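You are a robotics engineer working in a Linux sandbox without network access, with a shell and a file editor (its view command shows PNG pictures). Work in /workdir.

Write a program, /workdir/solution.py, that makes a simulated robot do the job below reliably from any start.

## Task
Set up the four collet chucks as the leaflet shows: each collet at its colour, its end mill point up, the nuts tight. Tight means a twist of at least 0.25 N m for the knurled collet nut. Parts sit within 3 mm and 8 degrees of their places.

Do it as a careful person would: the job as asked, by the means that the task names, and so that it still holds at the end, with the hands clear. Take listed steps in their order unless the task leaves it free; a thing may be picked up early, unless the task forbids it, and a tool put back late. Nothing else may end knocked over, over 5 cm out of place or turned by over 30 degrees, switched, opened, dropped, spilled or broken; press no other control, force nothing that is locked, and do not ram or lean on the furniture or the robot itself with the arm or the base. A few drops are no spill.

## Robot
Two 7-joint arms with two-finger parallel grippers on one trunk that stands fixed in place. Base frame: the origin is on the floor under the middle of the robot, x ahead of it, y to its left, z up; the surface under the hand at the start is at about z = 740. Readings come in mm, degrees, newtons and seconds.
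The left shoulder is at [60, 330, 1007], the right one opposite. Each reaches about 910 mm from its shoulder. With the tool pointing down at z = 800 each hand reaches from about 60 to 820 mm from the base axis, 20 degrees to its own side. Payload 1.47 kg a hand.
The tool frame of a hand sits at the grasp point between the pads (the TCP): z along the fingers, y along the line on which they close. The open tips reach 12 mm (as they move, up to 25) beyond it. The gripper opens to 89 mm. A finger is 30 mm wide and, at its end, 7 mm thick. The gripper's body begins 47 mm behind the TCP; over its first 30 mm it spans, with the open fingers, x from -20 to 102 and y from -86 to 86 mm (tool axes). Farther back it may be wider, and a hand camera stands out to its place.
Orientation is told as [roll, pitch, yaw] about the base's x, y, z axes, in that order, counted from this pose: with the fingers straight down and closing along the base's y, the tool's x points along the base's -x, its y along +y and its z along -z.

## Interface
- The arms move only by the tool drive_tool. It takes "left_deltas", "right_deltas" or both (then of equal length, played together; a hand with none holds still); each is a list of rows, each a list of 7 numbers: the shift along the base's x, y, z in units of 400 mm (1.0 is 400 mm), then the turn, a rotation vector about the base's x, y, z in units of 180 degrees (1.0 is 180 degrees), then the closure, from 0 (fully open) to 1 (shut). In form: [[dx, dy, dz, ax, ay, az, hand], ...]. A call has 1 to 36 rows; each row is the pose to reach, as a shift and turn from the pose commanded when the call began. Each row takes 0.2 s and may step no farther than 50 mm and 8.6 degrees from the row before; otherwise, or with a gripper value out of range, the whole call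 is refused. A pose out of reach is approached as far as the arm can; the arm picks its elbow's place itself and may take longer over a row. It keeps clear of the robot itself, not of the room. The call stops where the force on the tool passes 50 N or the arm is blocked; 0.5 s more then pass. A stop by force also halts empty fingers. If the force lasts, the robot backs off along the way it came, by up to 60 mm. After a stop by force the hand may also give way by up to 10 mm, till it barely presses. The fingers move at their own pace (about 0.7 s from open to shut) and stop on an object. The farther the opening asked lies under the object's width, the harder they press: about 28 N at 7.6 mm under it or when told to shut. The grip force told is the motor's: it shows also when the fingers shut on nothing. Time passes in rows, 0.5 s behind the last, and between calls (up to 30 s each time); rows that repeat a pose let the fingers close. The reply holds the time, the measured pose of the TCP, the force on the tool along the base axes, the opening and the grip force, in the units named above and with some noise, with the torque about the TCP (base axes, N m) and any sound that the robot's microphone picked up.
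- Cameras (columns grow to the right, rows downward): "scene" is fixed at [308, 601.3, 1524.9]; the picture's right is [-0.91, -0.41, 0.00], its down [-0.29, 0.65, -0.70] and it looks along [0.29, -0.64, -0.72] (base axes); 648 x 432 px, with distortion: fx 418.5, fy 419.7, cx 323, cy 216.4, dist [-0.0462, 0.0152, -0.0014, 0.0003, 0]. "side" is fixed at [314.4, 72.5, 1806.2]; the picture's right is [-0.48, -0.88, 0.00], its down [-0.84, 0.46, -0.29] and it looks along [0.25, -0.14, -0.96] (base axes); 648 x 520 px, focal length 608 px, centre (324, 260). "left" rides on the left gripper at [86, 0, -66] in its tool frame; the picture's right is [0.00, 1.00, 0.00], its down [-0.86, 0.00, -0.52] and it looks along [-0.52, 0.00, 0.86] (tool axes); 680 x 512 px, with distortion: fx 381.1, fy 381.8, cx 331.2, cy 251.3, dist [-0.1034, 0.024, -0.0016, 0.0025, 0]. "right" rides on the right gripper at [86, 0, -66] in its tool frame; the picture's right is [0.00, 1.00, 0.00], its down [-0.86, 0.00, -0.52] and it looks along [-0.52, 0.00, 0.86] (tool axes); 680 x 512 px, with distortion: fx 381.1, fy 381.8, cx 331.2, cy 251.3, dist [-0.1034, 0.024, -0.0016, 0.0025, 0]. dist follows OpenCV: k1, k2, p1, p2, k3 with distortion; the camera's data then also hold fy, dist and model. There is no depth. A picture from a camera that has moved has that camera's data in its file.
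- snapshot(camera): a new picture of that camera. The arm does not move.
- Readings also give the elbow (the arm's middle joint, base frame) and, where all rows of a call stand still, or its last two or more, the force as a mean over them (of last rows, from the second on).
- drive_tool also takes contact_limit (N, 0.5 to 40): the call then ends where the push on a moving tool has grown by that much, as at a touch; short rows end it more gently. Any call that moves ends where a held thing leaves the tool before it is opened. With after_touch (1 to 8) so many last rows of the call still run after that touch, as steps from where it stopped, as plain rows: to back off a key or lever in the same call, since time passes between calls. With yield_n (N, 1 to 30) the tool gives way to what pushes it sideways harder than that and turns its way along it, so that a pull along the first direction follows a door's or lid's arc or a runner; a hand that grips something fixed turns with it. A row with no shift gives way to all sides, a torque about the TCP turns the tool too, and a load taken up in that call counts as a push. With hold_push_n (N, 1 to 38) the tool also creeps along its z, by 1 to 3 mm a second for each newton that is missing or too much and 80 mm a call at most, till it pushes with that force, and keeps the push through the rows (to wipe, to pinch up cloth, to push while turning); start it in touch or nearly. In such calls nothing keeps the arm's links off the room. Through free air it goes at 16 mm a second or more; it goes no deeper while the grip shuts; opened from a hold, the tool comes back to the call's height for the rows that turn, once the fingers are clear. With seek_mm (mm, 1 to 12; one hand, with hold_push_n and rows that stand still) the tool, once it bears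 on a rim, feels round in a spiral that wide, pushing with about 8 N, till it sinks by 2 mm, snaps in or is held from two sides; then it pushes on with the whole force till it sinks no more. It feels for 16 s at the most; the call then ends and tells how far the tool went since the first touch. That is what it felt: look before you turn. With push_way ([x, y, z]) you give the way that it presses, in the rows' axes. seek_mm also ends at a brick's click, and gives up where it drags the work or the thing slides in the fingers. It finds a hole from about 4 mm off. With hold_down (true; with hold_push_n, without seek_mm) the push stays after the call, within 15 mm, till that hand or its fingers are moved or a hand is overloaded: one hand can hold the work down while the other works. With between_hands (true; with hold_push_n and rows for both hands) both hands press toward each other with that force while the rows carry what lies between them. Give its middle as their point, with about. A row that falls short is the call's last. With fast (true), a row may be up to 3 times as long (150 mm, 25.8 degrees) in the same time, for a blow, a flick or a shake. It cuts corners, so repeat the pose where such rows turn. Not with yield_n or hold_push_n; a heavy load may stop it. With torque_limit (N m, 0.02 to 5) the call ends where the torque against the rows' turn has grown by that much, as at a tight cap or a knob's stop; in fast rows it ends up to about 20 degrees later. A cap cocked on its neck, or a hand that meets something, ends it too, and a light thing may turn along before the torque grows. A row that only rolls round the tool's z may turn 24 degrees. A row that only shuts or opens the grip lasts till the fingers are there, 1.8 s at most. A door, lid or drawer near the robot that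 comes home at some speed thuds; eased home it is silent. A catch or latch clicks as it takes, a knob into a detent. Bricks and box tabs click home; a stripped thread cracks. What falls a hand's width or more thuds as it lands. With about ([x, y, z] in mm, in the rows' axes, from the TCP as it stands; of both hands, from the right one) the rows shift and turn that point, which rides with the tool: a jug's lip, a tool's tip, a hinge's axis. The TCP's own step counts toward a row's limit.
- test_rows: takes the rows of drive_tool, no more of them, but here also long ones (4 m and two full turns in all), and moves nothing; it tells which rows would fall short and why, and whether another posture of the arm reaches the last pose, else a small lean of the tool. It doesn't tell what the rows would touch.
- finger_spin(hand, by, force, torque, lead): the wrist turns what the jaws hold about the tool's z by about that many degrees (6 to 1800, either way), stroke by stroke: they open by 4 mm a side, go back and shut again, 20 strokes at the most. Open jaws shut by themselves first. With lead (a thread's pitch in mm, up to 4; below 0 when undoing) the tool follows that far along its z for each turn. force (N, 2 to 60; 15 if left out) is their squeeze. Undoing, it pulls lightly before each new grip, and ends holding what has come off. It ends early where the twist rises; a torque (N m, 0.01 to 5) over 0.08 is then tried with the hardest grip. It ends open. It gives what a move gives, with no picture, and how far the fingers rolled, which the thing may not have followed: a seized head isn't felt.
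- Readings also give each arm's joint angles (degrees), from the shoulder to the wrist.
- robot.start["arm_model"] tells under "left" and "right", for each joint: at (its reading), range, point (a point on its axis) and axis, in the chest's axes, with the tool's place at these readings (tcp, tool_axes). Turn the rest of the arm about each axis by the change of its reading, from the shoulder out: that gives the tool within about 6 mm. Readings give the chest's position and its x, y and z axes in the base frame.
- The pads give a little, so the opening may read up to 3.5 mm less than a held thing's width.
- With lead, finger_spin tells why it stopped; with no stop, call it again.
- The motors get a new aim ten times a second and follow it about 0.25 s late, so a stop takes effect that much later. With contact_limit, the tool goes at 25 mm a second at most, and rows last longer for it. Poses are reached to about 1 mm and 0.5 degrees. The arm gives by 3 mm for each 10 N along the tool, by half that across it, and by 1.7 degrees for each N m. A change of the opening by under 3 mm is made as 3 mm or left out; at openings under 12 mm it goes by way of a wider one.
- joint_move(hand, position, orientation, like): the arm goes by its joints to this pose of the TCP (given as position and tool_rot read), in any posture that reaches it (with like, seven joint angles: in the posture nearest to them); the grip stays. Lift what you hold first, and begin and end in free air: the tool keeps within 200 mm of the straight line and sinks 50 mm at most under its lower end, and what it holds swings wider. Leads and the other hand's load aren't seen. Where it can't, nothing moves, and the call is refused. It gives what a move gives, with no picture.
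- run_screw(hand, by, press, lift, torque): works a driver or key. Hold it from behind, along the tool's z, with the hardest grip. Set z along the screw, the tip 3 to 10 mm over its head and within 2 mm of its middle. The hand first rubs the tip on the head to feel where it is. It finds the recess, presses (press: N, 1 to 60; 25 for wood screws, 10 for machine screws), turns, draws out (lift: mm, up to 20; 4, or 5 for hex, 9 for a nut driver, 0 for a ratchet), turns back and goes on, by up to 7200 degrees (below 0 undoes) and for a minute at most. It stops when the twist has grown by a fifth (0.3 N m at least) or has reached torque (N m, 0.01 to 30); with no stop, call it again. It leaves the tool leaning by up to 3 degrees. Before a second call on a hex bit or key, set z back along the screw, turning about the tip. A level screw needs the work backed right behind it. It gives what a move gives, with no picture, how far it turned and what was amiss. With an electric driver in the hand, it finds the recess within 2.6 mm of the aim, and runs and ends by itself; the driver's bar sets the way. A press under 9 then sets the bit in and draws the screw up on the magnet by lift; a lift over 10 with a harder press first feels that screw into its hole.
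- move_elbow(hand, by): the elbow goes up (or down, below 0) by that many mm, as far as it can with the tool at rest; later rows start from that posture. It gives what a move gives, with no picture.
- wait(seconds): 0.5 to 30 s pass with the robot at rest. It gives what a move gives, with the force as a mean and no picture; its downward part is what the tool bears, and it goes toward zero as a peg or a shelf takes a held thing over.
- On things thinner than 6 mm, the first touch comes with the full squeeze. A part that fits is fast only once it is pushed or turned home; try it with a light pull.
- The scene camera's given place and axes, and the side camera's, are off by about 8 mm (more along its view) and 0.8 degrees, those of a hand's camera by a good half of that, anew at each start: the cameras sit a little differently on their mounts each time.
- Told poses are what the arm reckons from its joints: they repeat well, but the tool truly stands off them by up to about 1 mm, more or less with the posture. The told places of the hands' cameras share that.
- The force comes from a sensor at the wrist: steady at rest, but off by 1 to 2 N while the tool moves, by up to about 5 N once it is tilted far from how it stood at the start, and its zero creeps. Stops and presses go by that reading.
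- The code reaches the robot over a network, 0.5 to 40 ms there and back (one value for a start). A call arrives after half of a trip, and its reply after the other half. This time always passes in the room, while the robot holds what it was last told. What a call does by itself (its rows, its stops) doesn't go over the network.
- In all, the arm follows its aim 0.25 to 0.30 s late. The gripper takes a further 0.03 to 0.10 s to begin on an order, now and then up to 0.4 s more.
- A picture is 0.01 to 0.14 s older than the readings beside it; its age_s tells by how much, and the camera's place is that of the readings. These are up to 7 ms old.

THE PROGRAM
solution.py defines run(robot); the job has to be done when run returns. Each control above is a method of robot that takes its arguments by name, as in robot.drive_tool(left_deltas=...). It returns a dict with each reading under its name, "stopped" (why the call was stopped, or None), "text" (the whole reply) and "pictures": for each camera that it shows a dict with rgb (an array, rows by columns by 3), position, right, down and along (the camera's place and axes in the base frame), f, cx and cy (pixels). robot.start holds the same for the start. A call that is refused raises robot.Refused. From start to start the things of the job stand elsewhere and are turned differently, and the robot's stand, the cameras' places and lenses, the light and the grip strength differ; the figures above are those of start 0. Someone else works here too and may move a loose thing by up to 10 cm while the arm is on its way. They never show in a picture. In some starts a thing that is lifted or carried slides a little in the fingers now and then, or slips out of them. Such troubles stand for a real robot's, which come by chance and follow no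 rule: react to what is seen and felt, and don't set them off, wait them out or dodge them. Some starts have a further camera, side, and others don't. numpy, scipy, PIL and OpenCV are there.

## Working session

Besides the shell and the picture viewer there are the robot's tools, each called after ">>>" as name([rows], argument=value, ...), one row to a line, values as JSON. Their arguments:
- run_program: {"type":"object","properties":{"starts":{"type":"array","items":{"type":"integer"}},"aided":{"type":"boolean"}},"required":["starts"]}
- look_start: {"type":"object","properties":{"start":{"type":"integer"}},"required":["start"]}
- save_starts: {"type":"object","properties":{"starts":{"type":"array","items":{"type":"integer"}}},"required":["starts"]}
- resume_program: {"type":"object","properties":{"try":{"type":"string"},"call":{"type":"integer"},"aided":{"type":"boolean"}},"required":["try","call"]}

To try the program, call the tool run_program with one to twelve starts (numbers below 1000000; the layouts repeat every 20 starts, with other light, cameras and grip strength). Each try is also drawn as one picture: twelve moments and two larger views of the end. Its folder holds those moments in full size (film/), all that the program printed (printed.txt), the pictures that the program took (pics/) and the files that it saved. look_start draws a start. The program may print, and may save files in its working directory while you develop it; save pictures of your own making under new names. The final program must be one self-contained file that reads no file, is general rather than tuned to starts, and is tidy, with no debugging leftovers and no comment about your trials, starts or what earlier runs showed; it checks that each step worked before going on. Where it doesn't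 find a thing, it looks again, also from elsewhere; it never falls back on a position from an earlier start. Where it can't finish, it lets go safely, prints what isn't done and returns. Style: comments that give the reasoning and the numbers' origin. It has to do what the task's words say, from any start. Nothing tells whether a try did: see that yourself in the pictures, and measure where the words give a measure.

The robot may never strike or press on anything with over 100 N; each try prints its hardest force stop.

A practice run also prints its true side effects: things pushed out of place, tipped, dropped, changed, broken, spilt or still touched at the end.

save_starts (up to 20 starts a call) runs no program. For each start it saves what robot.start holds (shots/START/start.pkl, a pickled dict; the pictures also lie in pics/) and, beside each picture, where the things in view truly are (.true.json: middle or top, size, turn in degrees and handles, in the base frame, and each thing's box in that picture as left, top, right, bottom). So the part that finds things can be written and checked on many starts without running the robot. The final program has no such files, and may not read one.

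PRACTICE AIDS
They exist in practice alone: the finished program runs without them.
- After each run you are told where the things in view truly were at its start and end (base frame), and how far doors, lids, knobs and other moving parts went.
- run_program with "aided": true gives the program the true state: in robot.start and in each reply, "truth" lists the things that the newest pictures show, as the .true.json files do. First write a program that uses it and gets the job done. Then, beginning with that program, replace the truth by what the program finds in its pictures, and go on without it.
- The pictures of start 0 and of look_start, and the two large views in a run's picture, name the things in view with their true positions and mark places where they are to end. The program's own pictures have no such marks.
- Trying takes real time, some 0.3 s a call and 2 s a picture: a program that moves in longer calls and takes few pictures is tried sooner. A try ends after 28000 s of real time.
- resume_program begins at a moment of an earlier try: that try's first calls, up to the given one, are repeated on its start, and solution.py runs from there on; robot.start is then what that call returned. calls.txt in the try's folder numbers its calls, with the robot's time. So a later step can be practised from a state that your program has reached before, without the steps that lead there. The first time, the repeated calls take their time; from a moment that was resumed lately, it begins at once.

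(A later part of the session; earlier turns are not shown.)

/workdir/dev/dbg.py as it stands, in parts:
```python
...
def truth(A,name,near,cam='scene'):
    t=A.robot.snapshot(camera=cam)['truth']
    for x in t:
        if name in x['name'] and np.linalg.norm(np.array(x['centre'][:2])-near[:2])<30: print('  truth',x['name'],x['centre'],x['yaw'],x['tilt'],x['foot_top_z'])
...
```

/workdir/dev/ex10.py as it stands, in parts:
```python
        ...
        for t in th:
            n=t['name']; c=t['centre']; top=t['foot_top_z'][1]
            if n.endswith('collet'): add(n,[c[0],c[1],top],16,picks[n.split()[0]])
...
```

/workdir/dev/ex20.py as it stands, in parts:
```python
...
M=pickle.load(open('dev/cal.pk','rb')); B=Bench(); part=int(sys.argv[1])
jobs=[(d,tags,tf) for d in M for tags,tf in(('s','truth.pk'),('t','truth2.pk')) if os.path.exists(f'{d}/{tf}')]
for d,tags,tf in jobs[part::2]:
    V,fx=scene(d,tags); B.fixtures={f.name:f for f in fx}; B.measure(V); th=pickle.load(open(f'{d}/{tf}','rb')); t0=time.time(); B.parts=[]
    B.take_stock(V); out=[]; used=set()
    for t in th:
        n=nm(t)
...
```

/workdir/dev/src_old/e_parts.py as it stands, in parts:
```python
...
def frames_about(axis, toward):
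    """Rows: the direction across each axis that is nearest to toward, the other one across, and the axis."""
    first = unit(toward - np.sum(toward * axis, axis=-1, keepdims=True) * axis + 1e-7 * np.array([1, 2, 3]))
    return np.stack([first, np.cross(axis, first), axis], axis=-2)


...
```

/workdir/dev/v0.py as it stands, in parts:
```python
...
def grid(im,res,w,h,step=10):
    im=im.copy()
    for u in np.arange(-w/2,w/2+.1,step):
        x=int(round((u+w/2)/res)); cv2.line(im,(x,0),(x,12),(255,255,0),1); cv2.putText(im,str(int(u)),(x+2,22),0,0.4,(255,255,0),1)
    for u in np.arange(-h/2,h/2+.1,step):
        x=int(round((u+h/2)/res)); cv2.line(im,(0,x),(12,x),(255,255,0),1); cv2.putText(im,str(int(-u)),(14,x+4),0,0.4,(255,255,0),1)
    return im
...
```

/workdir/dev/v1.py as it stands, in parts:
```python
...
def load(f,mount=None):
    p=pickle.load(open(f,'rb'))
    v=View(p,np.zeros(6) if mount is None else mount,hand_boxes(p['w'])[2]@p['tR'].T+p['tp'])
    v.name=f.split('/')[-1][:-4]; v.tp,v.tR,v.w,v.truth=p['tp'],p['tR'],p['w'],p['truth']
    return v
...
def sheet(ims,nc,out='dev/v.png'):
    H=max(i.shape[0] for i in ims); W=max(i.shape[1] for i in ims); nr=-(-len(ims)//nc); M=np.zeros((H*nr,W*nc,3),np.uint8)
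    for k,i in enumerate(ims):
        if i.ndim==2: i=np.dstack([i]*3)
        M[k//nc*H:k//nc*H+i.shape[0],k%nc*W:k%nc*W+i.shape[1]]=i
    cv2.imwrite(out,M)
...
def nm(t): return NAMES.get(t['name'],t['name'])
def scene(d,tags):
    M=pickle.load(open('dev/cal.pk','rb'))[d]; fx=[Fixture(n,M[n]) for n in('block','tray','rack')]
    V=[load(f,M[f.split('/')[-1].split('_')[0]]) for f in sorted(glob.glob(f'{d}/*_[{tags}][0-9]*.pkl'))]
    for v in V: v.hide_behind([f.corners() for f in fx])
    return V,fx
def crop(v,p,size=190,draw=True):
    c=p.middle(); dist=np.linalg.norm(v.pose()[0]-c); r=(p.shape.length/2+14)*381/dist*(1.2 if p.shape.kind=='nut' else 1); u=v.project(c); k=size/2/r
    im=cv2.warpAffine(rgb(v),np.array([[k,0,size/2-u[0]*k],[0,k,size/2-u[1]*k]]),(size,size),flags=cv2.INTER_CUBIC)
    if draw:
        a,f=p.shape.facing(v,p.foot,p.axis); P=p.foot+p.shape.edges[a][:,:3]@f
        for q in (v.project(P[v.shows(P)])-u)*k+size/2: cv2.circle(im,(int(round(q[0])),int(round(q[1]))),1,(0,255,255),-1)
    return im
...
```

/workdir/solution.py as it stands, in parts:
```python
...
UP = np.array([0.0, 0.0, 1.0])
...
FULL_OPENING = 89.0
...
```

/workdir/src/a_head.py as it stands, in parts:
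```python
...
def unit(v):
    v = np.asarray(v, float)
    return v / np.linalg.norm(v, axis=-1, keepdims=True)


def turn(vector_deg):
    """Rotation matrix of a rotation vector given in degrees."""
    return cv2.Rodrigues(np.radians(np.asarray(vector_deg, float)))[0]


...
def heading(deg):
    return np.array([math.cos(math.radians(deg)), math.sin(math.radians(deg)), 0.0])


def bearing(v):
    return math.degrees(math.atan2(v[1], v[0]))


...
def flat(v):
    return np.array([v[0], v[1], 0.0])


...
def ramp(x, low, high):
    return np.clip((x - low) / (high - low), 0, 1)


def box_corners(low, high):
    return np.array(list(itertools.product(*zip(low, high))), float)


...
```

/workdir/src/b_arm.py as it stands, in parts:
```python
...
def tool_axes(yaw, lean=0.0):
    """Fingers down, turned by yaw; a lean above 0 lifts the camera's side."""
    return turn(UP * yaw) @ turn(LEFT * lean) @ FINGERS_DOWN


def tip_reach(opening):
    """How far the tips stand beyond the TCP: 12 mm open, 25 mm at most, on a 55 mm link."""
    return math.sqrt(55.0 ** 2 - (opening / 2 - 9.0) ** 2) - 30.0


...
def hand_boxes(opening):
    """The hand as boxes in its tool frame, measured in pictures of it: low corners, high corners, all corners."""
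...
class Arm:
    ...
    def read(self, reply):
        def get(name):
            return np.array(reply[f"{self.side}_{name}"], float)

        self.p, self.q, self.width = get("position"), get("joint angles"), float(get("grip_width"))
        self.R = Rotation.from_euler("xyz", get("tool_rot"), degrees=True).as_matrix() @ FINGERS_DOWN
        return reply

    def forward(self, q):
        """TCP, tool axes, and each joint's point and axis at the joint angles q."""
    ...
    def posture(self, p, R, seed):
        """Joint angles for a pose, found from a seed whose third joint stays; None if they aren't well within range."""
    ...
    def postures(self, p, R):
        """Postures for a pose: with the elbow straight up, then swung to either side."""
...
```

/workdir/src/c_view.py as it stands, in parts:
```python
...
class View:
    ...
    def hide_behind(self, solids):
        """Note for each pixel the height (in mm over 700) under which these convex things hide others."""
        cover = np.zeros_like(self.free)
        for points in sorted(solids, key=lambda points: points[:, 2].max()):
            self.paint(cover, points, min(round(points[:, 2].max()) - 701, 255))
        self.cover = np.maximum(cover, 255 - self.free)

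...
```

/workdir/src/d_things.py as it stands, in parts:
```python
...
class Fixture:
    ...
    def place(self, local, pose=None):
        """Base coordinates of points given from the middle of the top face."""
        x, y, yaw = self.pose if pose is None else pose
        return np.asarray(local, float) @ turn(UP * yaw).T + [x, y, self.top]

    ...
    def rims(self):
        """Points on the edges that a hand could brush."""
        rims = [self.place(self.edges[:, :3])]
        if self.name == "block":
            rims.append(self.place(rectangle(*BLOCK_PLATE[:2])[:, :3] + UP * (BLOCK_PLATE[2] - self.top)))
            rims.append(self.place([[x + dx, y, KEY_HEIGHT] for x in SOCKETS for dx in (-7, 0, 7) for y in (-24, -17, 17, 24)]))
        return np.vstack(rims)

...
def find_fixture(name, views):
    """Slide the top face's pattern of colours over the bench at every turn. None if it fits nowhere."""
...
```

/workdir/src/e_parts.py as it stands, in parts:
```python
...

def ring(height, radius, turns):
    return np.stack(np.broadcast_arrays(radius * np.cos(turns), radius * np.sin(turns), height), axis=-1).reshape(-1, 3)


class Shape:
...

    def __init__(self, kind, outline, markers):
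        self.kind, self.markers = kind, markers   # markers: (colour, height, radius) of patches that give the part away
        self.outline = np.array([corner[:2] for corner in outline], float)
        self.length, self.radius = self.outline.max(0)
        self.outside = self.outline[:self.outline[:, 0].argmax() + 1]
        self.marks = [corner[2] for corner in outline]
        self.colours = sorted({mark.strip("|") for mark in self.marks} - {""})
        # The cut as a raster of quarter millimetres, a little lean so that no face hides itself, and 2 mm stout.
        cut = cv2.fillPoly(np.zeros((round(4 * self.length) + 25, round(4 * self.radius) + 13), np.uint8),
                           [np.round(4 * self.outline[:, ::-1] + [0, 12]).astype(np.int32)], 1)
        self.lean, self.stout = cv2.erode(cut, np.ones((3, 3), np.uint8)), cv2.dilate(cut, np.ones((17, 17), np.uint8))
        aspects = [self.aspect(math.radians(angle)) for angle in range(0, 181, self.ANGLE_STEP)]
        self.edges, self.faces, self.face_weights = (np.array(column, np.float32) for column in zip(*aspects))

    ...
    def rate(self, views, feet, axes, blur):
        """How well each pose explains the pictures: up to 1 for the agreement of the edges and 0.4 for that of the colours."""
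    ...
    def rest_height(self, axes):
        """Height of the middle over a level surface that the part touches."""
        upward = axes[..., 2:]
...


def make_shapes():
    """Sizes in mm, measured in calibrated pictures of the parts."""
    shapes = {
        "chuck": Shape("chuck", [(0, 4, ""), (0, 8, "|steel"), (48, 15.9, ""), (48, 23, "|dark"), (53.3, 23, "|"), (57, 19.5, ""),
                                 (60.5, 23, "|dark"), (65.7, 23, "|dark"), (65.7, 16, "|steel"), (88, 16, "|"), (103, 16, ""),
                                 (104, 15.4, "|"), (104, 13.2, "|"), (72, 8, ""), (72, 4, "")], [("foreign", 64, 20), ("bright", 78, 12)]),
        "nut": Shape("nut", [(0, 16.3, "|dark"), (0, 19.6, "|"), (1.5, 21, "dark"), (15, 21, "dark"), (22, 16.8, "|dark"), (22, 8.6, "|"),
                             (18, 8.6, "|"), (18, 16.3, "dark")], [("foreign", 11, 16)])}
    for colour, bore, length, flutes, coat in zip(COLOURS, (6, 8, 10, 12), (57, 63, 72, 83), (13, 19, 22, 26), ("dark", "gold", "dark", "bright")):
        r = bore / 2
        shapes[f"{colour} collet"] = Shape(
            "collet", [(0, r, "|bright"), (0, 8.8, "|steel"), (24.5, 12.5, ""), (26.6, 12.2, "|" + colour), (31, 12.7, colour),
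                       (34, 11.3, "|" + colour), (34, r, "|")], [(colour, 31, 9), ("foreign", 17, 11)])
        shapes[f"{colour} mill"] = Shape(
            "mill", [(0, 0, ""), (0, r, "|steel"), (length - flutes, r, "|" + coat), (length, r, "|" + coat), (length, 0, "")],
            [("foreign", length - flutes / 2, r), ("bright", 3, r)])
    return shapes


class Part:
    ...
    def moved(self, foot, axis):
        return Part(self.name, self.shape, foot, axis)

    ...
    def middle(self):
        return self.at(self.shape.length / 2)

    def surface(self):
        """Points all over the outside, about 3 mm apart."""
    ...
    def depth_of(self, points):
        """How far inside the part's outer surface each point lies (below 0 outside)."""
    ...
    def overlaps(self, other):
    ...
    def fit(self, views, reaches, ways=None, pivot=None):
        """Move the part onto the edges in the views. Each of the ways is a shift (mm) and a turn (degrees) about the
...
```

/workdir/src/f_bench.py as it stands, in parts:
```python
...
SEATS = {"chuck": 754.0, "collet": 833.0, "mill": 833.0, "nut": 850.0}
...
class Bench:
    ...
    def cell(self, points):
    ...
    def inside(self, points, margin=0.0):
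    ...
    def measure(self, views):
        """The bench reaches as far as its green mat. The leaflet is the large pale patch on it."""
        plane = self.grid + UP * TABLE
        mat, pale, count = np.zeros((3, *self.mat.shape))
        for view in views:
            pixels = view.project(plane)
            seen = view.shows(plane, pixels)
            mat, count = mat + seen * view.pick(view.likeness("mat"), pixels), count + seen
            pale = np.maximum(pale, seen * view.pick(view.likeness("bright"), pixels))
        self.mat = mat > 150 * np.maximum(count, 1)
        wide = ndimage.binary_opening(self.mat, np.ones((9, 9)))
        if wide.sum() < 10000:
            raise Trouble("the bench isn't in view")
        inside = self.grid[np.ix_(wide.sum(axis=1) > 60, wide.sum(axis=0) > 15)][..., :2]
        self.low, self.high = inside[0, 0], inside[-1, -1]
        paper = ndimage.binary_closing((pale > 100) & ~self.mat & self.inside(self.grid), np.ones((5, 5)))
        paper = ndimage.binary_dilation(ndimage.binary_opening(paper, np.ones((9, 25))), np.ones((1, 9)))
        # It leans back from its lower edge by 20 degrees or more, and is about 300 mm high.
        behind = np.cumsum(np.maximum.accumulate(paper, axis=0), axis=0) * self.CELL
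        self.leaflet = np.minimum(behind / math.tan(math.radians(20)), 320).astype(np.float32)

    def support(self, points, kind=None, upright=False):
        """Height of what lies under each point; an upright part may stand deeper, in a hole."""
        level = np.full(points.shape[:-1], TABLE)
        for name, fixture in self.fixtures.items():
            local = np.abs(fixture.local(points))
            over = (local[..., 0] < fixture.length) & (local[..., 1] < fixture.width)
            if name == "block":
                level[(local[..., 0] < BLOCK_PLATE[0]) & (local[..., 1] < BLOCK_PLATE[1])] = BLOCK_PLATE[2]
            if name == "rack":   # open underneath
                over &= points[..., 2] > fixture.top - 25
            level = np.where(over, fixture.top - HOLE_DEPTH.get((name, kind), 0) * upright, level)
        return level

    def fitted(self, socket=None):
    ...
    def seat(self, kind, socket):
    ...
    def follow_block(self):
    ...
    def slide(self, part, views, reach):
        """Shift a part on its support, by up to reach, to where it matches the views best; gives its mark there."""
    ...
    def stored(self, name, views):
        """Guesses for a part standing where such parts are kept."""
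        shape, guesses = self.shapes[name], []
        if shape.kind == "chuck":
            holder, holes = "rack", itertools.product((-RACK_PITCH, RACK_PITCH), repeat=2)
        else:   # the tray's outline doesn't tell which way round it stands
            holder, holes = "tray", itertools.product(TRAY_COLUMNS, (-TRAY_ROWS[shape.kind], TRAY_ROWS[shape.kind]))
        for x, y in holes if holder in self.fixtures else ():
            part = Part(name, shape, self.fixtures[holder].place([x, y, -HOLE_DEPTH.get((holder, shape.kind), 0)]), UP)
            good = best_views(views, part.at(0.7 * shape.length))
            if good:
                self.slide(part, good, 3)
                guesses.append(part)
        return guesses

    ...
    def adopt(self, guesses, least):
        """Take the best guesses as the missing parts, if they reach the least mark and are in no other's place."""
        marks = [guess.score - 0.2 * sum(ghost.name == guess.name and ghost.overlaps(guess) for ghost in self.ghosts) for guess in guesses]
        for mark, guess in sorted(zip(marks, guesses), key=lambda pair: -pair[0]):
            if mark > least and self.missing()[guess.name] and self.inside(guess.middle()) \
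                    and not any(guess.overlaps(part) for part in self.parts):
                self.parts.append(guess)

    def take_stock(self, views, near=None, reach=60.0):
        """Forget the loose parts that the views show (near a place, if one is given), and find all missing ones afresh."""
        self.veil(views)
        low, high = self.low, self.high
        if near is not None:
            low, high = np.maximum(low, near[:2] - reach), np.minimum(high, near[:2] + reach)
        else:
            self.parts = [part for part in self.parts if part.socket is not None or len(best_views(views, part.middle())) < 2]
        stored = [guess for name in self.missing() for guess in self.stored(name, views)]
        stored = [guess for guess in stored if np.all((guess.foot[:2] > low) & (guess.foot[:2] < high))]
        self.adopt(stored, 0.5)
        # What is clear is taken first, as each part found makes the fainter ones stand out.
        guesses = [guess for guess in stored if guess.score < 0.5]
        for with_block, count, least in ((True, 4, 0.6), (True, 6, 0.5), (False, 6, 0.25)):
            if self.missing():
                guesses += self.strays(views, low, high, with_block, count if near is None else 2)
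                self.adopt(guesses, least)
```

View /workdir/dev/v.png

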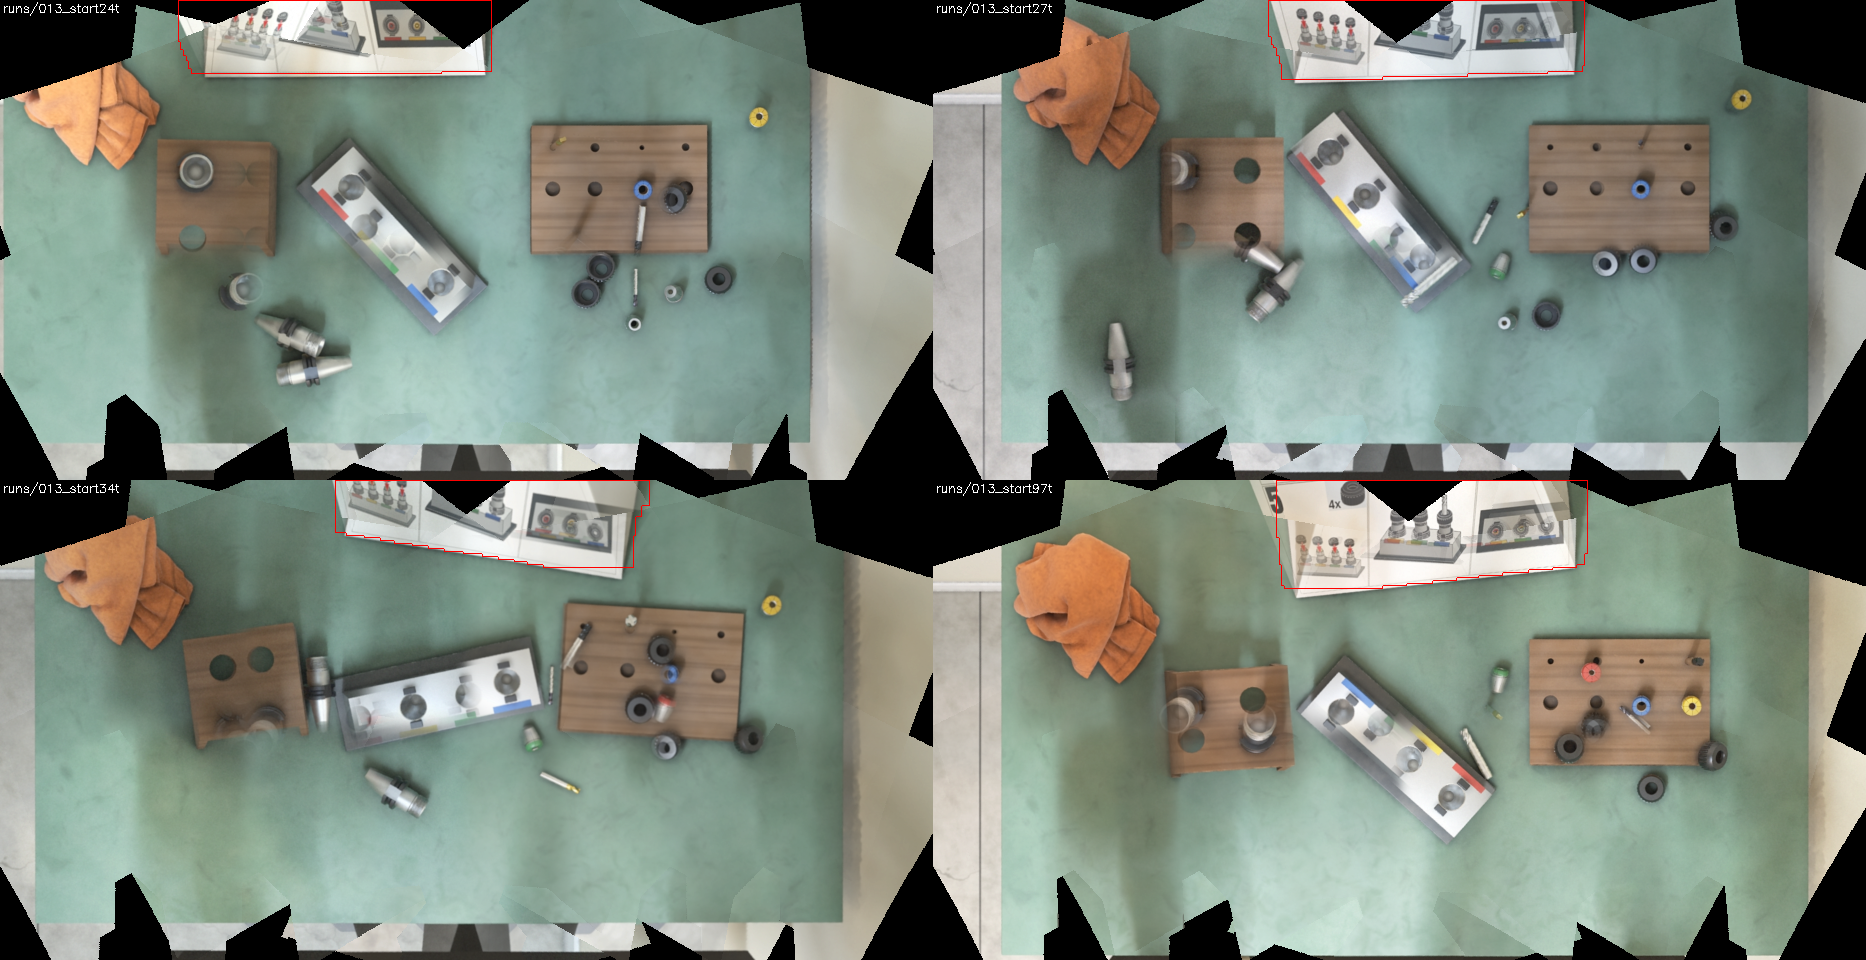

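```bash
cd /workdir && python - <<'E'
s=open('src/f_bench.py').read()
s=s.replace("np.ones((9, 25))), np.ones((1, 9)))","np.ones((9, 25))), np.ones((9, 9)))")
open('src/f_bench.py','w').write(s)
E
cat > dev/ex22.py <<'E'
exec(open('dev/v1.py').read())
import collections
M=pickle.load(open('dev/cal.pk','rb')); B=Bench(); T=collections.defaultdict(list); F=collections.defaultdict(list)
for d in M:
  for tags,tf in(('s','truth.pk'),('so','truth.pk'),('t','truth2.pk')):
    if not os.path.exists(f'{d}/{tf}'): continue
    th=pickle.load(open(f'{d}/{tf}','rb'))
    if len(th)<12: continue
    V,fx=scene(d,tags); B.fixtures={f.name:f for f in fx}
    for n in B.shapes:
        for g in B.stored(n,V):
            near=[t for t in th if np.linalg.norm(np.array(t['centre'][:2])-g.foot[:2])<25]
            ok=[t for t in near if nm(t)==n and np.linalg.norm(g.middle()-t['centre'])<4]
            key=(tags=='so',n if 'mill' in n else g.shape.kind)
            if ok: T[key].append(g.score)
            else: F[key+(bool(near),)].append(g.score)
for k in sorted(T): print(k,'true',np.sort(T[k])[:5],np.median(T[k]).round(2),'| empty',np.sort(F[k+(False,)])[-4:],'| other',np.sort(F[k+(True,)])[-4:])
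E
python dev/ex22.py
```

```text
(False, 'blue mill') true [0.45 0.46 0.48 0.49 0.49] 0.5 | empty [0.1  0.12 0.13 0.15] | other [0.18 0.18 0.18 0.19]
(False, 'chuck') true [0.55 0.56 0.57 0.57 0.58] 0.7 | empty [0.17 0.17 0.17 0.18] | other []
(False, 'collet') true [0.82 0.82 0.82 0.83 0.83] 0.9 | empty [0.15 0.15 0.15 0.15] | other [0.67 0.67 0.68 0.68]
(False, 'green mill') true [0.56 0.57 0.63 0.63 0.64] 0.66 | empty [0.16 0.19 0.29 0.3 ] | other [0.23 0.23 0.26 0.29]
(False, 'nut') true [0.78 0.79 0.79 0.8  0.81] 0.82 | empty [0.06 0.06 0.08 0.09] | other [0.15 0.22 0.26 0.3 ]
(False, 'red mill') true [0.33 0.35 0.39 0.41 0.42] 0.45 | empty [0.21 0.23 0.3  0.36] | other [0.45 0.45 0.46 0.47]
(False, 'yellow mill') true [0.51 0.58 0.59 0.6  0.6 ] 0.61 | empty [0.15 0.21 0.24 0.27] | other [0.3  0.3  0.32 0.32]
(True, 'blue mill') true [0.53 0.55 0.56 0.57 0.57] 0.58 | empty [0.02 0.02 0.03 0.11] | other [0.21 0.21 0.21 0.22]
(True, 'chuck') true [0.6  0.61 0.63 0.63 0.65] 0.77 | empty [0.13 0.17 0.18 0.19] | other []
(True, 'collet') true [0.8 0.8 0.8 0.8 0.8] 0.91 | empty [0.14 0.14 0.14 0.14] | other [0.7  0.7  0.71 0.71]
(True, 'green mill') true [0.73 0.73 0.74 0.75 0.75] 0.77 | empty [0.04 0.04 0.05 0.06] | other [0.23 0.23 0.24 0.24]
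(True, 'nut') true [0.77 0.79 0.79 0.79 0.81] 0.82 | empty [0.03 0.04 0.04 0.04] | other [0.11 0.13 0.25 0.29]
(True, 'red mill') true [0.39 0.4  0.42 0.43 0.43] 0.44 | empty [0.01 0.02 0.05 0.09] | other [0.46 0.46 0.46 0.48]
(True, 'yellow mill') true [0.62 0.63 0.63 0.63 0.65] 0.65 | empty [0.01 0.01 0.03 0.08] | other [0.32 0.32 0.34 0.36]
```

```bash
cd /workdir && python - <<'E'
s=open('src/f_bench.py').read()
s=s.replace('''        stored = [guess for guess in stored if np.all((guess.foot[:2] > low) & (guess.foot[:2] < high))]
        self.adopt(stored, 0.5)
        # What is clear is taken first, as each part found makes the fainter ones stand out.
        guesses = [guess for guess in stored if guess.score < 0.5]
''','''        self.adopt([guess for guess in stored if np.all((guess.foot[:2] > low) & (guess.foot[:2] < high))], 0.3)   # an empty hole gets 0.2
        # What is clear is taken first, as each part found makes the fainter ones stand out.
        guesses = []
''')
s=s.replace('''        marks = [guess.score - 0.2 * sum(ghost.name == guess.name and ghost.overlaps(guess) for ghost in self.ghosts) for guess in guesses]
''','''        # A chuck's slots aren't in its outline, which costs it some of its mark. What once proved false counts less.
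        marks = [guess.score + 0.12 * (guess.name == "chuck")
                 - 0.2 * sum(ghost.name == guess.name and ghost.overlaps(guess) for ghost in self.ghosts) for guess in guesses]
''')
open('src/f_bench.py','w').write(s)
s=open('dev/ex20.py').read()
s=s.replace("(('s','truth.pk'),('t','truth2.pk'))","(('so','truth.pk'),('t','truth2.pk'))").replace("B.take_stock(V);","\n    if len(th)<12: continue\n    B.take_stock(V);").replace("; B.parts=[]\n    \n","; B.parts=[]\n")
open('dev/ex20.py','w').write(s)
E
export OMP_NUM_THREADS=1; (python dev/ex20.py 0 > /tmp/o0 2>&1 & python dev/ex20.py 1 > /tmp/o1 2>&1; wait); cat /tmp/o0 /tmp/o1
```

```text
1_start0 so [ 204. -568.] [900. 644.] 7 s 16 min 0.47
_start18 so [ 252. -664.] [896. 552.] 6 s 16 min 0.42
_start21 t [ 252. -516.] [924. 700.] 16 s 16 min 0.32 
   extra chuck [634.  -6. 806.] t180 0.32
_start31 t [ 252. -664.] [904. 548.] 16 s 16 min 0.4 
   MISS red mill [461.0, 89.0, 743.0] t90 
   MISS green mill [563.0, 83.0, 745.0] t90 
   extra red mill [561.  81. 746.] t89 0.76 
   extra nut [ 480. -481.  751.] t180 0.69 
   extra green mill [ 794. -161.  874.] t96 0.40
_start34 t [ 252. -568.] [920. 648.] 15 s 16 min 0.36 
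   MISS red mill [609.0, -127.0, 743.0] t90 
   extra red mill [ 681. -381.  774.] t0 0.36
_start42 t [ 252. -664.] [896. 548.] 18 s 16 min 0.35 
   MISS red mill [521.0, -203.0, 769.0] t0 
   MISS green mill [596.0, -75.0, 776.0] t0 
   extra red mill [726. -39. 802.] t91 0.56 
   extra green mill [699.   4. 803.] t90 0.42 
   extra nut [465.  14. 823.] t92 0.35
_start53 t [ 204. -568.] [904. 648.] 16 s 16 min 0.33 
   MISS green mill [532.0, -129.0, 776.0] t0 
   extra green mill [657.  -4. 784.] t7 0.53
_start75 t [ 252. -516.] [916. 696.] 17 s 16 min 0.47 
   MISS red mill [533.0, -190.0, 769.0] t0 
   extra red mill [ 533. -190.  764.] t1 0.50
_start97 t [ 204. -616.] [900. 596.] 14 s 16 min 0.39 
   MISS yellow mill [577.0, -134.0, 772.0] t0 
   MISS chuck [182.0, 274.0, 739.0] t79 
   MISS blue mill [508.0, -116.0, 746.0] t90 
   extra yellow mill [ 499. -122.  747.] t90 0.76 
   extra nut [ 502. -465.  764.] t41 0.68 
   extra blue mill [888. 204. 749.] t83 0.54 
   extra chuck [ 484. -105.  800.] t180 0.39
_start12 so [ 252. -516.] [904. 696.] 10 s 16 min 0.45
_start21 so [ 252. -516.] [924. 700.] 5 s 16 min 0.19 
   MISS chuck [511.0, 335.0, 792.0] t0 
   extra chuck [575. 327. 808.] t0 0.19
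_start24 so [ 252. -516.] [912. 696.] 6 s 16 min 0.56
_start27 so [ 252. -616.] [908. 596.] 6 s 16 min 0.44
_start31 so [ 252. -668.] [904. 548.] 6 s 16 min 0.43
_start34 so [ 252. -564.] [920. 648.] 5 s 16 min 0.39
_start42 so [ 252. -664.] [896. 548.] 6 s 16 min 0.47
_start53 so [ 204. -568.] [904. 648.] 8 s 16 min 0.4
_start75 so [ 252. -516.] [916. 696.] 4 s 16 min 0.18 
   MISS chuck [506.0, 288.0, 792.0] t0 
   extra chuck [577. 327. 808.] t0 0.18
_start97 so [ 204. -616.] [900. 596.] 3 s 16 min 0.46
```

```bash
cd /workdir && python - <<'E'
s=open('src/f_bench.py').read()
s=s.replace('''        # A chuck's slots aren't in its outline, which costs it some of its mark. What once proved false counts less.
        marks = [guess.score + 0.12 * (guess.name == "chuck")
                 - 0.2 * sum(ghost.name == guess.name and ghost.overlaps(guess) for ghost in self.ghosts) for guess in guesses]
''','''        # A stray chuck shows the slots that its outline lacks, which costs it some of its mark. What once proved false counts less.
        marks = [guess.score + 0.12 * (guess.name == "chuck" and not guess.sure)
                 - 0.2 * sum(ghost.name == guess.name and ghost.overlaps(guess) for ghost in self.ghosts) for guess in guesses]
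''')
s=s.replace('''                self.slide(part, good, 3)
''','''                self.slide(part, good, 3)
                part.sure = True
''')
s=s.replace('''    def support(self, points''','''    def locate(self, name, views):
        """Find a fixture, where it was or anywhere else; gives the share of its edges that was found."""
        guesses = [guess for guess in (self.fixtures.get(name), find_fixture(name, views)) if guess]
        if not guesses:
            return 0.0
        for view in views:
            view.hide_behind([])
        shares = [guess.fit(views, (10, 6, 3, 2)) for guess in guesses]
        self.fixtures[name] = guesses[int(np.argmax(shares))]
        self.follow_block()
        return max(shares)

    def support(self, points''')
open('src/f_bench.py','w').write(s)

s=open('src/e_parts.py').read()
s=s.replace('''    def __init__(self, kind, outline, markers):
        self.kind, self.markers = kind, markers   # markers: (colour, height, radius) of patches that give the part away
''','''    def __init__(self, kind, outline, markers, holds):
        self.kind, self.holds = kind, [Hold(*hold) for hold in holds]
        self.markers = markers   # (colour, height, radius) of patches that give the part away
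''')
s=s.replace('''def ring(height''','''# A band (from, to) that the pads can hold, its width, and how far fingers may reach toward the foot and toward the head.
Hold = namedtuple("Hold", "low high width lowest highest")


def ring(height''',1)
s=s.replace('''[("foreign", 64, 20), ("bright", 78, 12)]),''','''
                       [("foreign", 64, 20), ("bright", 78, 12)], [(68, 104, 32, 70, 102), (48, 66, 46, 42, 72)]),''').replace('(72, 4, "")], \n','(72, 4, "")],\n')
s=s.replace('''[("foreign", 11, 16)])}''','''[("foreign", 11, 16)], [(1.5, 15, 42, 3, 18)])}''')
s=s.replace('''[(colour, 31, 9), ("foreign", 17, 11)])''','''[(colour, 31, 9), ("foreign", 17, 11)], [(24, 32, 25.4, 21.5, 33)])''')
s=s.replace('''("bright", 3, r)])''','''("bright", 3, r)],
            [(0, length, bore, length - 22, 22), (0, length, bore, length / 2 - 15, length / 2 + 15)])''')
open('src/e_parts.py','w').write(s)
E
cat > src/g_plan.py <<'E'

# ---------------------------------------------------------------- planning

# A tool pose (p, R), the place above it where the hand comes in, and the arm's posture there.
# Costs are in one currency: a millimetre of lacking clearance is worth about one.
Stance = namedtuple("Stance", "cost p R above q", defaults=(None,))

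# How far over its seat a part may be let go: by then its socket guides it.
SLACK = {"chuck": 14.0, "collet": 12.0, "mill": 8.0, "nut": 6.0}
COMFORT = 660.0   # an upright tool, high enough to bring a nut over an end mill, reaches 700 mm from its shoulder


class Grasp:
    """How a part sits in a hand: its foot and axis in the tool frame."""

    def __init__(self, part, foot, axis, width, opening):
        self.part, self.foot, self.axis, self.width, self.opening = part, foot, axis, width, opening

    def note(self, part, p, R):
        """Take over the pose of a part between the pads, which centre it."""
        self.foot, self.axis = (part.foot - p) @ R * [1, 0, 1], unit(part.axis @ R * [1, 0, 1])

    def carried(self, p, R):
        return self.part.moved(p + R @ self.foot, R @ self.axis)

    def pose(self, foot, axis, closing):
        """The tool's pose with the part at this foot and axis, and the jaws closing along this direction."""
        R = frames_about(axis, closing).T @ frames_about(self.axis, LEFT)
        return foot - R @ self.foot, R

    def lean(self):
        """The angle between the fingers and the part's axis; 0 from straight over its head."""
        return math.degrees(math.acos(np.clip(-self.axis[2], -1, 1)))

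    def purchase(self, hold):
        """The length of the hold's band that lies well within the pads, which are 30 by 40 mm."""
        x, _, z = (self.foot + np.arange(hold.low + 0.5, hold.high)[:, None] * self.axis).T
        tip = tip_reach(self.width)
        return float(np.sum(ramp(np.minimum(15 - np.abs(x), np.minimum(tip - z, z - tip + 40)), 0.5, 2.5)))


def strain(q):
    """Cost of a posture: a swung elbow, a stretched arm, a twisted or straight wrist."""
    return 0.05 * abs(q[2]) + 0.2 * max(65 - q[3], 0) + 0.02 * abs(q[4]) + 0.1 * max(40 - abs(q[5]), 0) + 0.02 * max(abs(q[6]) - 60, 0)


class Room:
    """What the arms keep clear of: the bench's surfaces, and a cloud of points on all that stands on it."""

    FAR = 40.0   # gaps beyond this aren't measured

    def __init__(self, bench, without=None):
        self.bench = bench
        leaflet = (bench.grid + UP * (TABLE + bench.leaflet[..., None]))[:, ::3][bench.leaflet[:, ::3] > 0]
        self.cloud = np.vstack([leaflet, *(fixture.rims() for fixture in bench.fixtures.values()),
                                *(part.surface() for part in bench.parts if part is not without)])

    def near(self, points, reach=FAR):
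        high = self.cloud[self.cloud[:, 2] > points[:, 2].min() - reach]
        return high[np.all((high > points.min(0) - reach) & (high < points.max(0) + reach), axis=1)]

    def wall_gap(self, points):
        """A wall may stand at either end of the bench, with a window frame 30 mm proud of it higher up."""
        return np.min(np.minimum(points[:, 1] - self.bench.low[1], self.bench.high[1] - points[:, 1]) - 30 * ramp(points[:, 2], 900, 950))

    def floor_gap(self, points):
        return np.min(points[:, 2] - self.bench.support(points))

    def hand_gap(self, p, R, opening, cloud=None):
        low, high, corners = hand_boxes(opening)
        corners = corners.reshape(-1, 3) @ R.T + p
        local = ((self.near(corners) if cloud is None else cloud) - p) @ R
        return min(np.maximum(low[:, None] - local, local - high[:, None]).max(axis=2).min(initial=self.FAR), self.wall_gap(corners))

    def hand_floor_gap(self, p, R, opening):
        return self.floor_gap(hand_boxes(opening)[2].reshape(-1, 3) @ R.T + p)

    def way_gap(self, p, R, way, opening):
        """The hand's least gap on its way in to a pose."""
        return min(self.hand_gap(p + way * rise, R, opening) for rise in (0, 8, 18, 30, 45, 65))

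    def part_gap(self, part):
        return -part.depth_of(self.near(part.surface())).max(initial=-self.FAR)

    def link_gap(self, arm, q):
        links = arm.links(q)
        near = self.near(links, self.FAR + LINK_RADIUS)
        gap = np.linalg.norm(near - links[:, None], axis=2).min(initial=self.FAR + LINK_RADIUS)
        return min(gap - 15, self.floor_gap(links) - 15, self.wall_gap(links) - 12) - LINK_RADIUS

    def tool_gap(self, arm, p, R):
        """The gap of the hand as it is now, with its load, at this pose."""
        opening = round(arm.width)
        gap = min(self.hand_gap(p, R, opening), self.hand_floor_gap(p, R, opening))
        if arm.grasp:
            load = arm.grasp.carried(p, R)
            gap = min(gap, self.part_gap(load), self.floor_gap(load.surface()))
        return gap

    def best_stance(self, arm, stances, suits=None):
        """The cheapest of the stances, with the strain of the arm counted in; None if the arm can take none."""
        best = None
        for stance in sorted(stances, key=lambda stance: stance.cost):
            if best and stance.cost > best.cost - 0.5:
                break
            for q in arm.postures(stance.above, stance.R):
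                low = arm.posture(stance.p, stance.R, q)
                if low is not None and min(self.link_gap(arm, q), self.link_gap(arm, low)) > 0 and (not suits or suits(stance, low)):
                    cost = stance.cost + max(strain(q), strain(low)) + 0.005 * np.abs(q - arm.q).max()
                    if not best or cost < best.cost:
                        best = stance._replace(cost=cost, q=q)
                    break
        return best

    def perches(self, arm, p, R, q):
        """Stances over a pose, from which the arm may swing away: higher and higher, and nearer the shoulder where need be."""
        inward, found = unit(flat(arm.shoulder - p)), []
        for rise in (0, 25, 50, 80, 120, 170, 230):
            for pull in (0, 0.4, 0.8):
                above = p + rise * (UP + pull * inward)
                high = arm.posture(above, R, q)
                if high is not None and self.link_gap(arm, high) > -5:
                    gaps = [self.tool_gap(arm, p + (above - p) * share, R) for share in np.linspace(0, 1, 2 + rise // 15)]
                    if min(gaps) > min(gaps[0], 10) - 3:
                        found.append(Stance(rise + 20 * max(24 - gaps[-1], 0), p, R, above, high))
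                    break
        return found or [Stance(0, p, R, p, q)]

    def swing_clear(self, arm, a, b):
        """Whether the arm stays clear going straight from one set of joint angles to another."""
        sweep = np.abs(b - a) @ [12, 12, 7, 9, 4, 5, 2]   # about how many mm each joint's degree moves the hand
        gaps = np.array([(self.tool_gap(arm, *arm.forward(q)[:2]), self.link_gap(arm, q)) for q in (a, b)])
        least = np.minimum(gaps.min(axis=0) - 3, [18, -3])
        return all(self.tool_gap(arm, *arm.forward(q)[:2]) > least[0] and self.link_gap(arm, q) > least[1]
                   for q in np.linspace(a, b, 3 + int(sweep / 30))[1:-1])

    def routes(self, arm, goal):
        """Clear ways to a stance, the lowest first: a perch to rise to, the postures to swing through, a perch to come down from."""
        pairs = sorted(itertools.product(self.perches(arm, arm.p, arm.R, arm.q), self.perches(arm, goal.above, goal.R, goal.q)),
                       key=lambda pair: pair[0].cost + pair[1].cost)
        for start, end in pairs:
            if self.swing_clear(arm, start.q, end.q):
                yield start, [end.q], end
        for start, end in pairs[::3]:
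            between = (start.q + end.q) / 2
            for change in ([0, -15, 0, 0, 0, 0, 0], [20 * arm.sense, -10, 0, 0, 0, 0, 0], [-20 * arm.sense, -10, 0, 0, 0, 0, 0]):
                via = between + change
                if self.tool_gap(arm, *arm.forward(via)[:2]) > 24 and self.link_gap(arm, via) > 0 \
                        and self.swing_clear(arm, start.q, via) and self.swing_clear(arm, via, end.q):
                    yield start, [via, end.q], end

    def lookout(self, arm, target, distance, side, slant):
        """A stance whose camera looks at the target, from slant degrees off the vertical toward the bearing side.
        Where that can't be, the camera comes nearer to the middle of the arm's range."""
        wish = target + distance * (math.cos(math.radians(slant)) * UP + math.sin(math.radians(slant)) * heading(side))
        easy = np.array([500, 0.6 * arm.shoulder[1], 1040])
        for pull in (0, 0.12, 0.25, 0.4, 0.6, 0.8):
            eye, stances = wish + pull * (easy - wish), []
            for roll in range(-150, 181, 30):
                R = frames_about(unit(target - eye), heading(side - 90 + roll)).T @ CAMERA_AXES.T
                p = eye - R @ CAMERA_PLACE
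                if R[2, 2] < -0.4 and self.tool_gap(arm, p, R) > 25:
                    stances.append(Stance(0.07 * abs(roll), p, R, p))
            stance = self.best_stance(arm, stances)
            if stance:
                return stance
        return None

    def grasps(self, part, lean):
        """Ways to take a part with the fingers at this angle to its axis (above 0: the camera toward its head),
        as stances, each with its grasp. The room is one without that part."""
        sin, cos = math.sin(math.radians(lean)), math.cos(math.radians(lean))
        axis, beyond = np.array([sin, 0, -cos]), np.array([math.copysign(1, sin) * cos, 0, abs(sin)])
        surface, (first, second, _), found = part.surface(), frames_about(part.axis, UP), []
        for rank, hold in enumerate(part.shape.holds):
            # The finger's corner goes as far as the hold allows, and a slanting finger crosses the axis.
            station = hold.lowest + 15 * abs(sin) if abs(lean) <= 90 else hold.highest - 15 * abs(sin)
            foot = tip_reach(hold.width) * UP - station * axis - 12 * abs(sin) * beyond
            for angle in np.radians(np.arange(0, 360, 15)):
                p, R = Grasp(part, foot, axis, 0, 0).pose(part.foot, part.axis, math.cos(angle) * first + math.sin(angle) * second)
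                if R[2, 2] > -0.55 or abs(R[2, 1]) > 0.55:   # from above, with the jaws about level
                    continue
                way = unit(UP - R[2, 1] * R[:, 1])
                # Only a thin end mill needs the tips right down on the bench.
                lack = max((0.5 if hold.width < 15 else 2.5) - self.hand_floor_gap(p, R, hold.width), 0) / way[2]
                for rise, spare in itertools.product((lack, lack + 3, lack + 7), (20, 11)):
                    at, grasp = p + rise * way, Grasp(part, None, None, hold.width, hold.width + spare)
                    grasp.note(part, at, R)
                    purchase = grasp.purchase(hold)
                    if purchase < 3.5 or self.hand_gap(at, R, hold.width, surface) < -2:
                        break
                    if self.hand_floor_gap(at, R, grasp.opening) < 0.3:
                        continue
                    gap = min(self.way_gap(at, R, way, grasp.opening), self.hand_gap(at, R, hold.width) + 2,
                              *(self.hand_gap(at + way * up, R, grasp.opening, surface) + 3 for up in (0, 15, 30)))
                    if gap > 1.5:
                        cost = 8 * rank + max(8 - purchase, 0) + 1.5 * max(7 - gap, 0) + 2 * (spare < 20) + 12 * abs(R[2, 1])
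                        found.append((Stance(cost, at, R, at + 50 * way), grasp))
                        if gap > 5:
                            break
        return found

    def fittings(self, grasp, socket):
        """Stances in which a grasp puts its part on its seat."""
        kind, block = grasp.part.shape.kind, self.bench.fixtures["block"]
        top = max([block.top + KEY_HEIGHT] + [part.at(part.shape.length)[2] for part in self.bench.fitted(socket)])
        stances = []
        for angle in range(0, 360, 15):
            p, R = grasp.pose(self.bench.seat(kind, socket), UP, heading(block.pose[2] + angle))
            loose = p + SLACK[kind] * UP
            gap = min(self.way_gap(loose, R, UP, grasp.opening), self.hand_floor_gap(loose, R, grasp.width),
                      self.hand_gap(loose, R, grasp.width) + 8)
            if gap > 3 and R[2, 2] < 0.1:
                stances.append(Stance(max(12 - gap, 0), p, R, p + (top + 18 - SEATS[kind]) * UP))
        return stances

    def free_spots(self):
        """Places of bare mat that both arms reach easily, the roomiest first."""
        bench = self.bench
        taken = ~bench.inside(bench.grid) | (bench.support(bench.grid + UP * 900) > TABLE)
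        taken[bench.cell(self.cloud)] = True
        room = ndimage.distance_transform_edt(~taken) * bench.CELL
        merit = np.minimum(room, 110) - 0.15 * np.linalg.norm(bench.grid - [400, 0, 0], axis=-1)
        spots = []
        for _ in range(4):
            spots.append(bench.grid[np.unravel_index(merit.argmax(), merit.shape)] + UP * TABLE)
            merit[np.linalg.norm(flat(spots[-1]) - bench.grid, axis=-1) < 70] = -np.inf
        return spots

    def set_downs(self, arm, grasp):
        """Stances that leave a grasp's part on the bench: standing if the grasp allows, else lying with its head to the arm."""
        shape, stances = grasp.part.shape, []
        for rank, spot in enumerate(self.free_spots()):
            attitudes = [(0, UP, heading(angle)) for angle in range(0, 360, 30) if shape.kind != "mill"]
            for angle in (0, -45, 45, -90, 90):
                head = heading(bearing(arm.shoulder - spot) + angle)
                attitudes += [(8 + 0.04 * abs(angle), head, np.cross(head, UP) * sign) for sign in (1, -1)]
            for cost, axis, closing in attitudes:
                part = grasp.part.moved(spot + shape.rest_height(axis) * UP - axis * shape.length / 2, axis)
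                p, R = grasp.pose(part.foot, axis, closing)
                if R[2, 2] < -0.55 and self.hand_floor_gap(p, R, grasp.width) > -3 \
                        and min(self.way_gap(p, R, UP, grasp.opening), self.part_gap(part)) > 12:
                    stances.append(Stance(cost + rank, p, R, p + 40 * UP))
        return stances

    def block_goals(self, arms, limit):
        """Poses to which the block can be dragged so that both arms reach every socket, the nearest first."""
        block = self.bench.fixtures["block"]
        others = [part.surface() for part in self.bench.parts if part.socket is None]
        others += [fixture.rims() for fixture in self.bench.fixtures.values() if fixture is not block]
        others = np.vstack([*others, self.bench.grid[self.bench.leaflet > 0][::5]])

        def gap(pose):
            local = np.abs((others - [*pose[:2], 0]) @ turn(UP * pose[2]))
            plate = block.place(box_corners((-BLOCK_PLATE[0], -BLOCK_PLATE[1], 0), (*BLOCK_PLATE[:2], 0)), pose)
            return min(np.max(local[:, :2] - BLOCK_PLATE[:2], axis=1).min(), plate[:, 0].min() - self.bench.low[0])

        moves = np.array(list(itertools.product(range(-300, 101, 12), range(-192, 193, 12), range(-70, 71, 10))), float)
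        poses = block.pose + moves
        along = np.c_[np.cos(np.radians(poses[:, 2])), np.sin(np.radians(poses[:, 2]))]
        reach = np.max([np.linalg.norm(poses[:, :2] + end * along - arm.shoulder[:2], axis=1) for end in SOCKETS[::3] for arm in arms], axis=0)
        costs = np.hypot(moves[:, 0], moves[:, 1]) + 2.0 * np.abs(moves[:, 2])
        least, goals = min(gap(block.pose) - 1.5, 14), []
        for k in sorted(np.nonzero(reach < limit)[0], key=costs.__getitem__):
            if len(goals) > 30:
                break
            end_gap = gap(poses[k])
            if end_gap > 16 and all(gap(block.pose + moves[k] * share) > least for share in np.linspace(0.04, 0.96, 14)):
                goals.append((costs[k] + 2 * max(50 - end_gap, 0), poses[k]))
        return [pose for _, pose in sorted(goals, key=lambda goal: goal[0])]

    def block_hold(self, arm, goal):
        """A stance with the jaws across the block's body, from which the arm can drag it to the goal."""
        block, stances = self.bench.fixtures["block"], []
        for station, flip, lean in itertools.product(range(-120, 121, 40), (0, 180), (0, 25, 45)):
            R = tool_axes(block.pose[2] + flip, lean)
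            p = block.place([station, 0, -22])
            gap = min(self.way_gap(p, R, UP, FULL_OPENING), self.hand_floor_gap(p, R, 70))
            if gap > 3:
                stances.append(Stance(0.04 * abs(station) + 0.1 * lean + max(8 - gap, 0), p, R, p + 90 * UP))

        def suits(stance, q):
            for p, R in dragged(block, stance.p, stance.R, goal, 6):
                turned, q = q[6], arm.posture(p, R, q)
                if q is None or abs(q[6] - turned) > 90 or self.link_gap(arm, q) < 0 or others.hand_gap(p, R, FULL_OPENING) < 5:
                    return False
            return True

        others = Room(self.bench)
        others.cloud = others.cloud[np.any(np.abs(block.local(others.cloud)[:, :2]) > np.add(BLOCK_PLATE[:2], 1), axis=1)]
        return self.best_stance(arm, stances, suits)


def dragged(block, p, R, goal, count):
    """The poses of a tool that holds the block on its way to the goal."""
    held = block.local(p)
    return [(block.place(held, pose), turn(UP * (pose[2] - block.pose[2])) @ R) for pose in np.linspace(block.pose, goal, count + 1)[1:]]
E
cat > dev/ex23.py <<'E'
exec(open('dev/v1.py').read())
import collections
M=pickle.load(open('dev/cal.pk','rb')); B=Bench(); T=collections.defaultdict(list); F=collections.defaultdict(list); H=collections.defaultdict(list)
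for d in M:
    if '013' not in d: continue
    V,fx=scene(d,'p'); B.fixtures={f.name:f for f in fx}; th=pickle.load(open(f'{d}/truth.pk','rb'))
    for v in V:
        t=min(th,key=lambda t:np.linalg.norm(np.array(t['centre'][:2])-v.tp[:2])); n=nm(t); sh=B.shapes[n]
        p=Part(n,sh,[t['centre'][0]+2,t['centre'][1]-2,t['foot_top_z'][0]],UP); s=B.slide(p,[v],6); key=n if 'mill' in n else sh.kind
        T[key].append([s,*(p.foot[:2]-t['centre'][:2])])
        for k in range(4):
            g=Part(n,sh,p.foot+heading(90*k+20)*(2*sh.radius+8)*.8,UP); F[key].append(B.slide(g,[v],6))
        f=f"{d}/{v.name.replace('_p','_h')}.pkl"
        if os.path.exists(f):
            h=load(f,v.mount)
            if abs(h.w-sh.holds[0].width)>1.5: continue
            top=h.tp-UP*(25-{'chuck':34,'nut':18,'collet':13,'mill':22}[sh.kind]); g=Part(n,sh,top-UP*sh.length,UP); f0=g.foot
            s0=sh.rate([h],g.foot[None],g.axis[None],1.0)[0]
            R=h.tR; g.fit([h],(4,3,2),np.array([[*R[:,0]*.25,0,0,0],[*R[:,2]*1.0,0,0,0],[0,0,0,*R[:,1]*1.0]]),h.tp-UP*15)
            H[key].append([s0,sh.rate([h],g.foot[None],g.axis[None],1.0)[0],*((g.foot-f0)@R)[[0,2]],math.degrees(g.axis@R[:,0])])
for k in T:
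    a=np.array(T[k]); print(k,'score',np.sort(a[:,0])[:4],np.median(a[:,0]).round(2),'err',a[:,1:].mean(0),a[:,1:].std(0),'false',np.sort(F[k])[-3:])
    a=np.array(H[k]); print('    held',a.mean(0),a.std(0),a.min(0)[:2],np.abs(a).max(0)[2:])
E
python dev/ex23.py
```

```text
chuck score [0.28 0.46 0.52 0.52] 0.56 err [-0.26  0.27] [0.72 1.44] false [0.12 0.14 0.16]
    held [ 0.55  0.59  0.45  0.12 -0.53] [0.07 0.06 0.9  0.54 0.62] [0.45 0.47] [2.03 1.15 1.79]
nut score [-0.    0.04  0.46  0.52] 0.54 err [ 0.58 -0.24] [2.28 1.12] false [0.12 0.21 0.25]
    held [ 0.48  0.59 -0.23 -0.03  0.57] [0.1  0.04 0.18 0.98 0.52] [0.28 0.48] [0.52 1.6  1.25]
collet score [0.52 0.52 0.52 0.52] 0.54 err [-0.33 -0.19] [0.47 0.65] false [0.13 0.14 0.15]
    held [ 0.37  0.43 -0.23  0.03  0.35] [0.07 0.04 0.29 0.73 0.51] [0.18 0.36] [0.79 1.77 1.32]
red mill score [0.31 0.43 0.45 0.46] 0.46 err [ 2.56 -0.02] [0.73 0.57] false [0.35 0.35 0.4 ]
    held [ 0.39  0.41  0.1   0.19 -0.2 ] [0.09 0.08 0.66 0.42 0.84] [0.25 0.26] [1.17 0.75 1.4 ]
yellow mill score [0.25 0.48 0.48 0.48] 0.48 err [1.33 0.35] [3.34 1.56] false [0.41 0.43 0.44]
    held [ 0.39  0.37 -0.2  -0.11  0.15] [0.09 0.08 0.27 0.52 0.33] [0.24 0.24] [0.54 0.68 0.52]
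green mill score [0.38 0.44 0.45 0.45] 0.45 err [-0.84 -0.47] [3.24 0.78] false [0.49 0.52 0.52]
    held [ 0.53  0.56  0.28  0.04 -0.24] [0.06 0.04 0.96 0.43 0.84] [0.41 0.49] [1.5  0.84 1.26]
blue mill score [0.37 0.39 0.39 0.42] 0.42 err [-0.95 -0.02] [0.59 0.43] false [0.24 0.24 0.25]
    held [ 0.39  0.4   0.73  0.21 -0.64] [0.04 0.04 0.76 0.61 0.69] [0.35 0.32] [1.71 1.38 1.64]
```

```bash
cd /workdir && cat > dev/ex24.py <<'E'
exec(open('dev/v1.py').read())
M=pickle.load(open('dev/cal.pk','rb')); B=Bench(); ims=[]; cnt=Counter()
for d in M:
    if '013' not in d: continue
    V,fx=scene(d,'p'); B.fixtures={f.name:f for f in fx}; th=pickle.load(open(f'{d}/truth.pk','rb'))
    for v in V:
        t=min(th,key=lambda t:np.linalg.norm(np.array(t['centre'][:2])-v.tp[:2])); n=nm(t); sh=B.shapes[n]
        if 'mill' not in n or cnt[n]>=2: continue
        cnt[n]+=1
        p=Part(n,sh,[t['centre'][0],t['centre'][1],t['foot_top_z'][0]],UP)
        ims+=[crop(v,p,330,False),crop(v,p,330)]
        h=load(f"{d}/{v.name.replace('_p','_h')}.pkl",v.mount); g=Part(n,sh,h.tp-UP*(3+sh.length),UP); ims+=[crop(h,g,330)]
sheet(ims,6)
E
python dev/ex24.py
```

```text
(no output)
```

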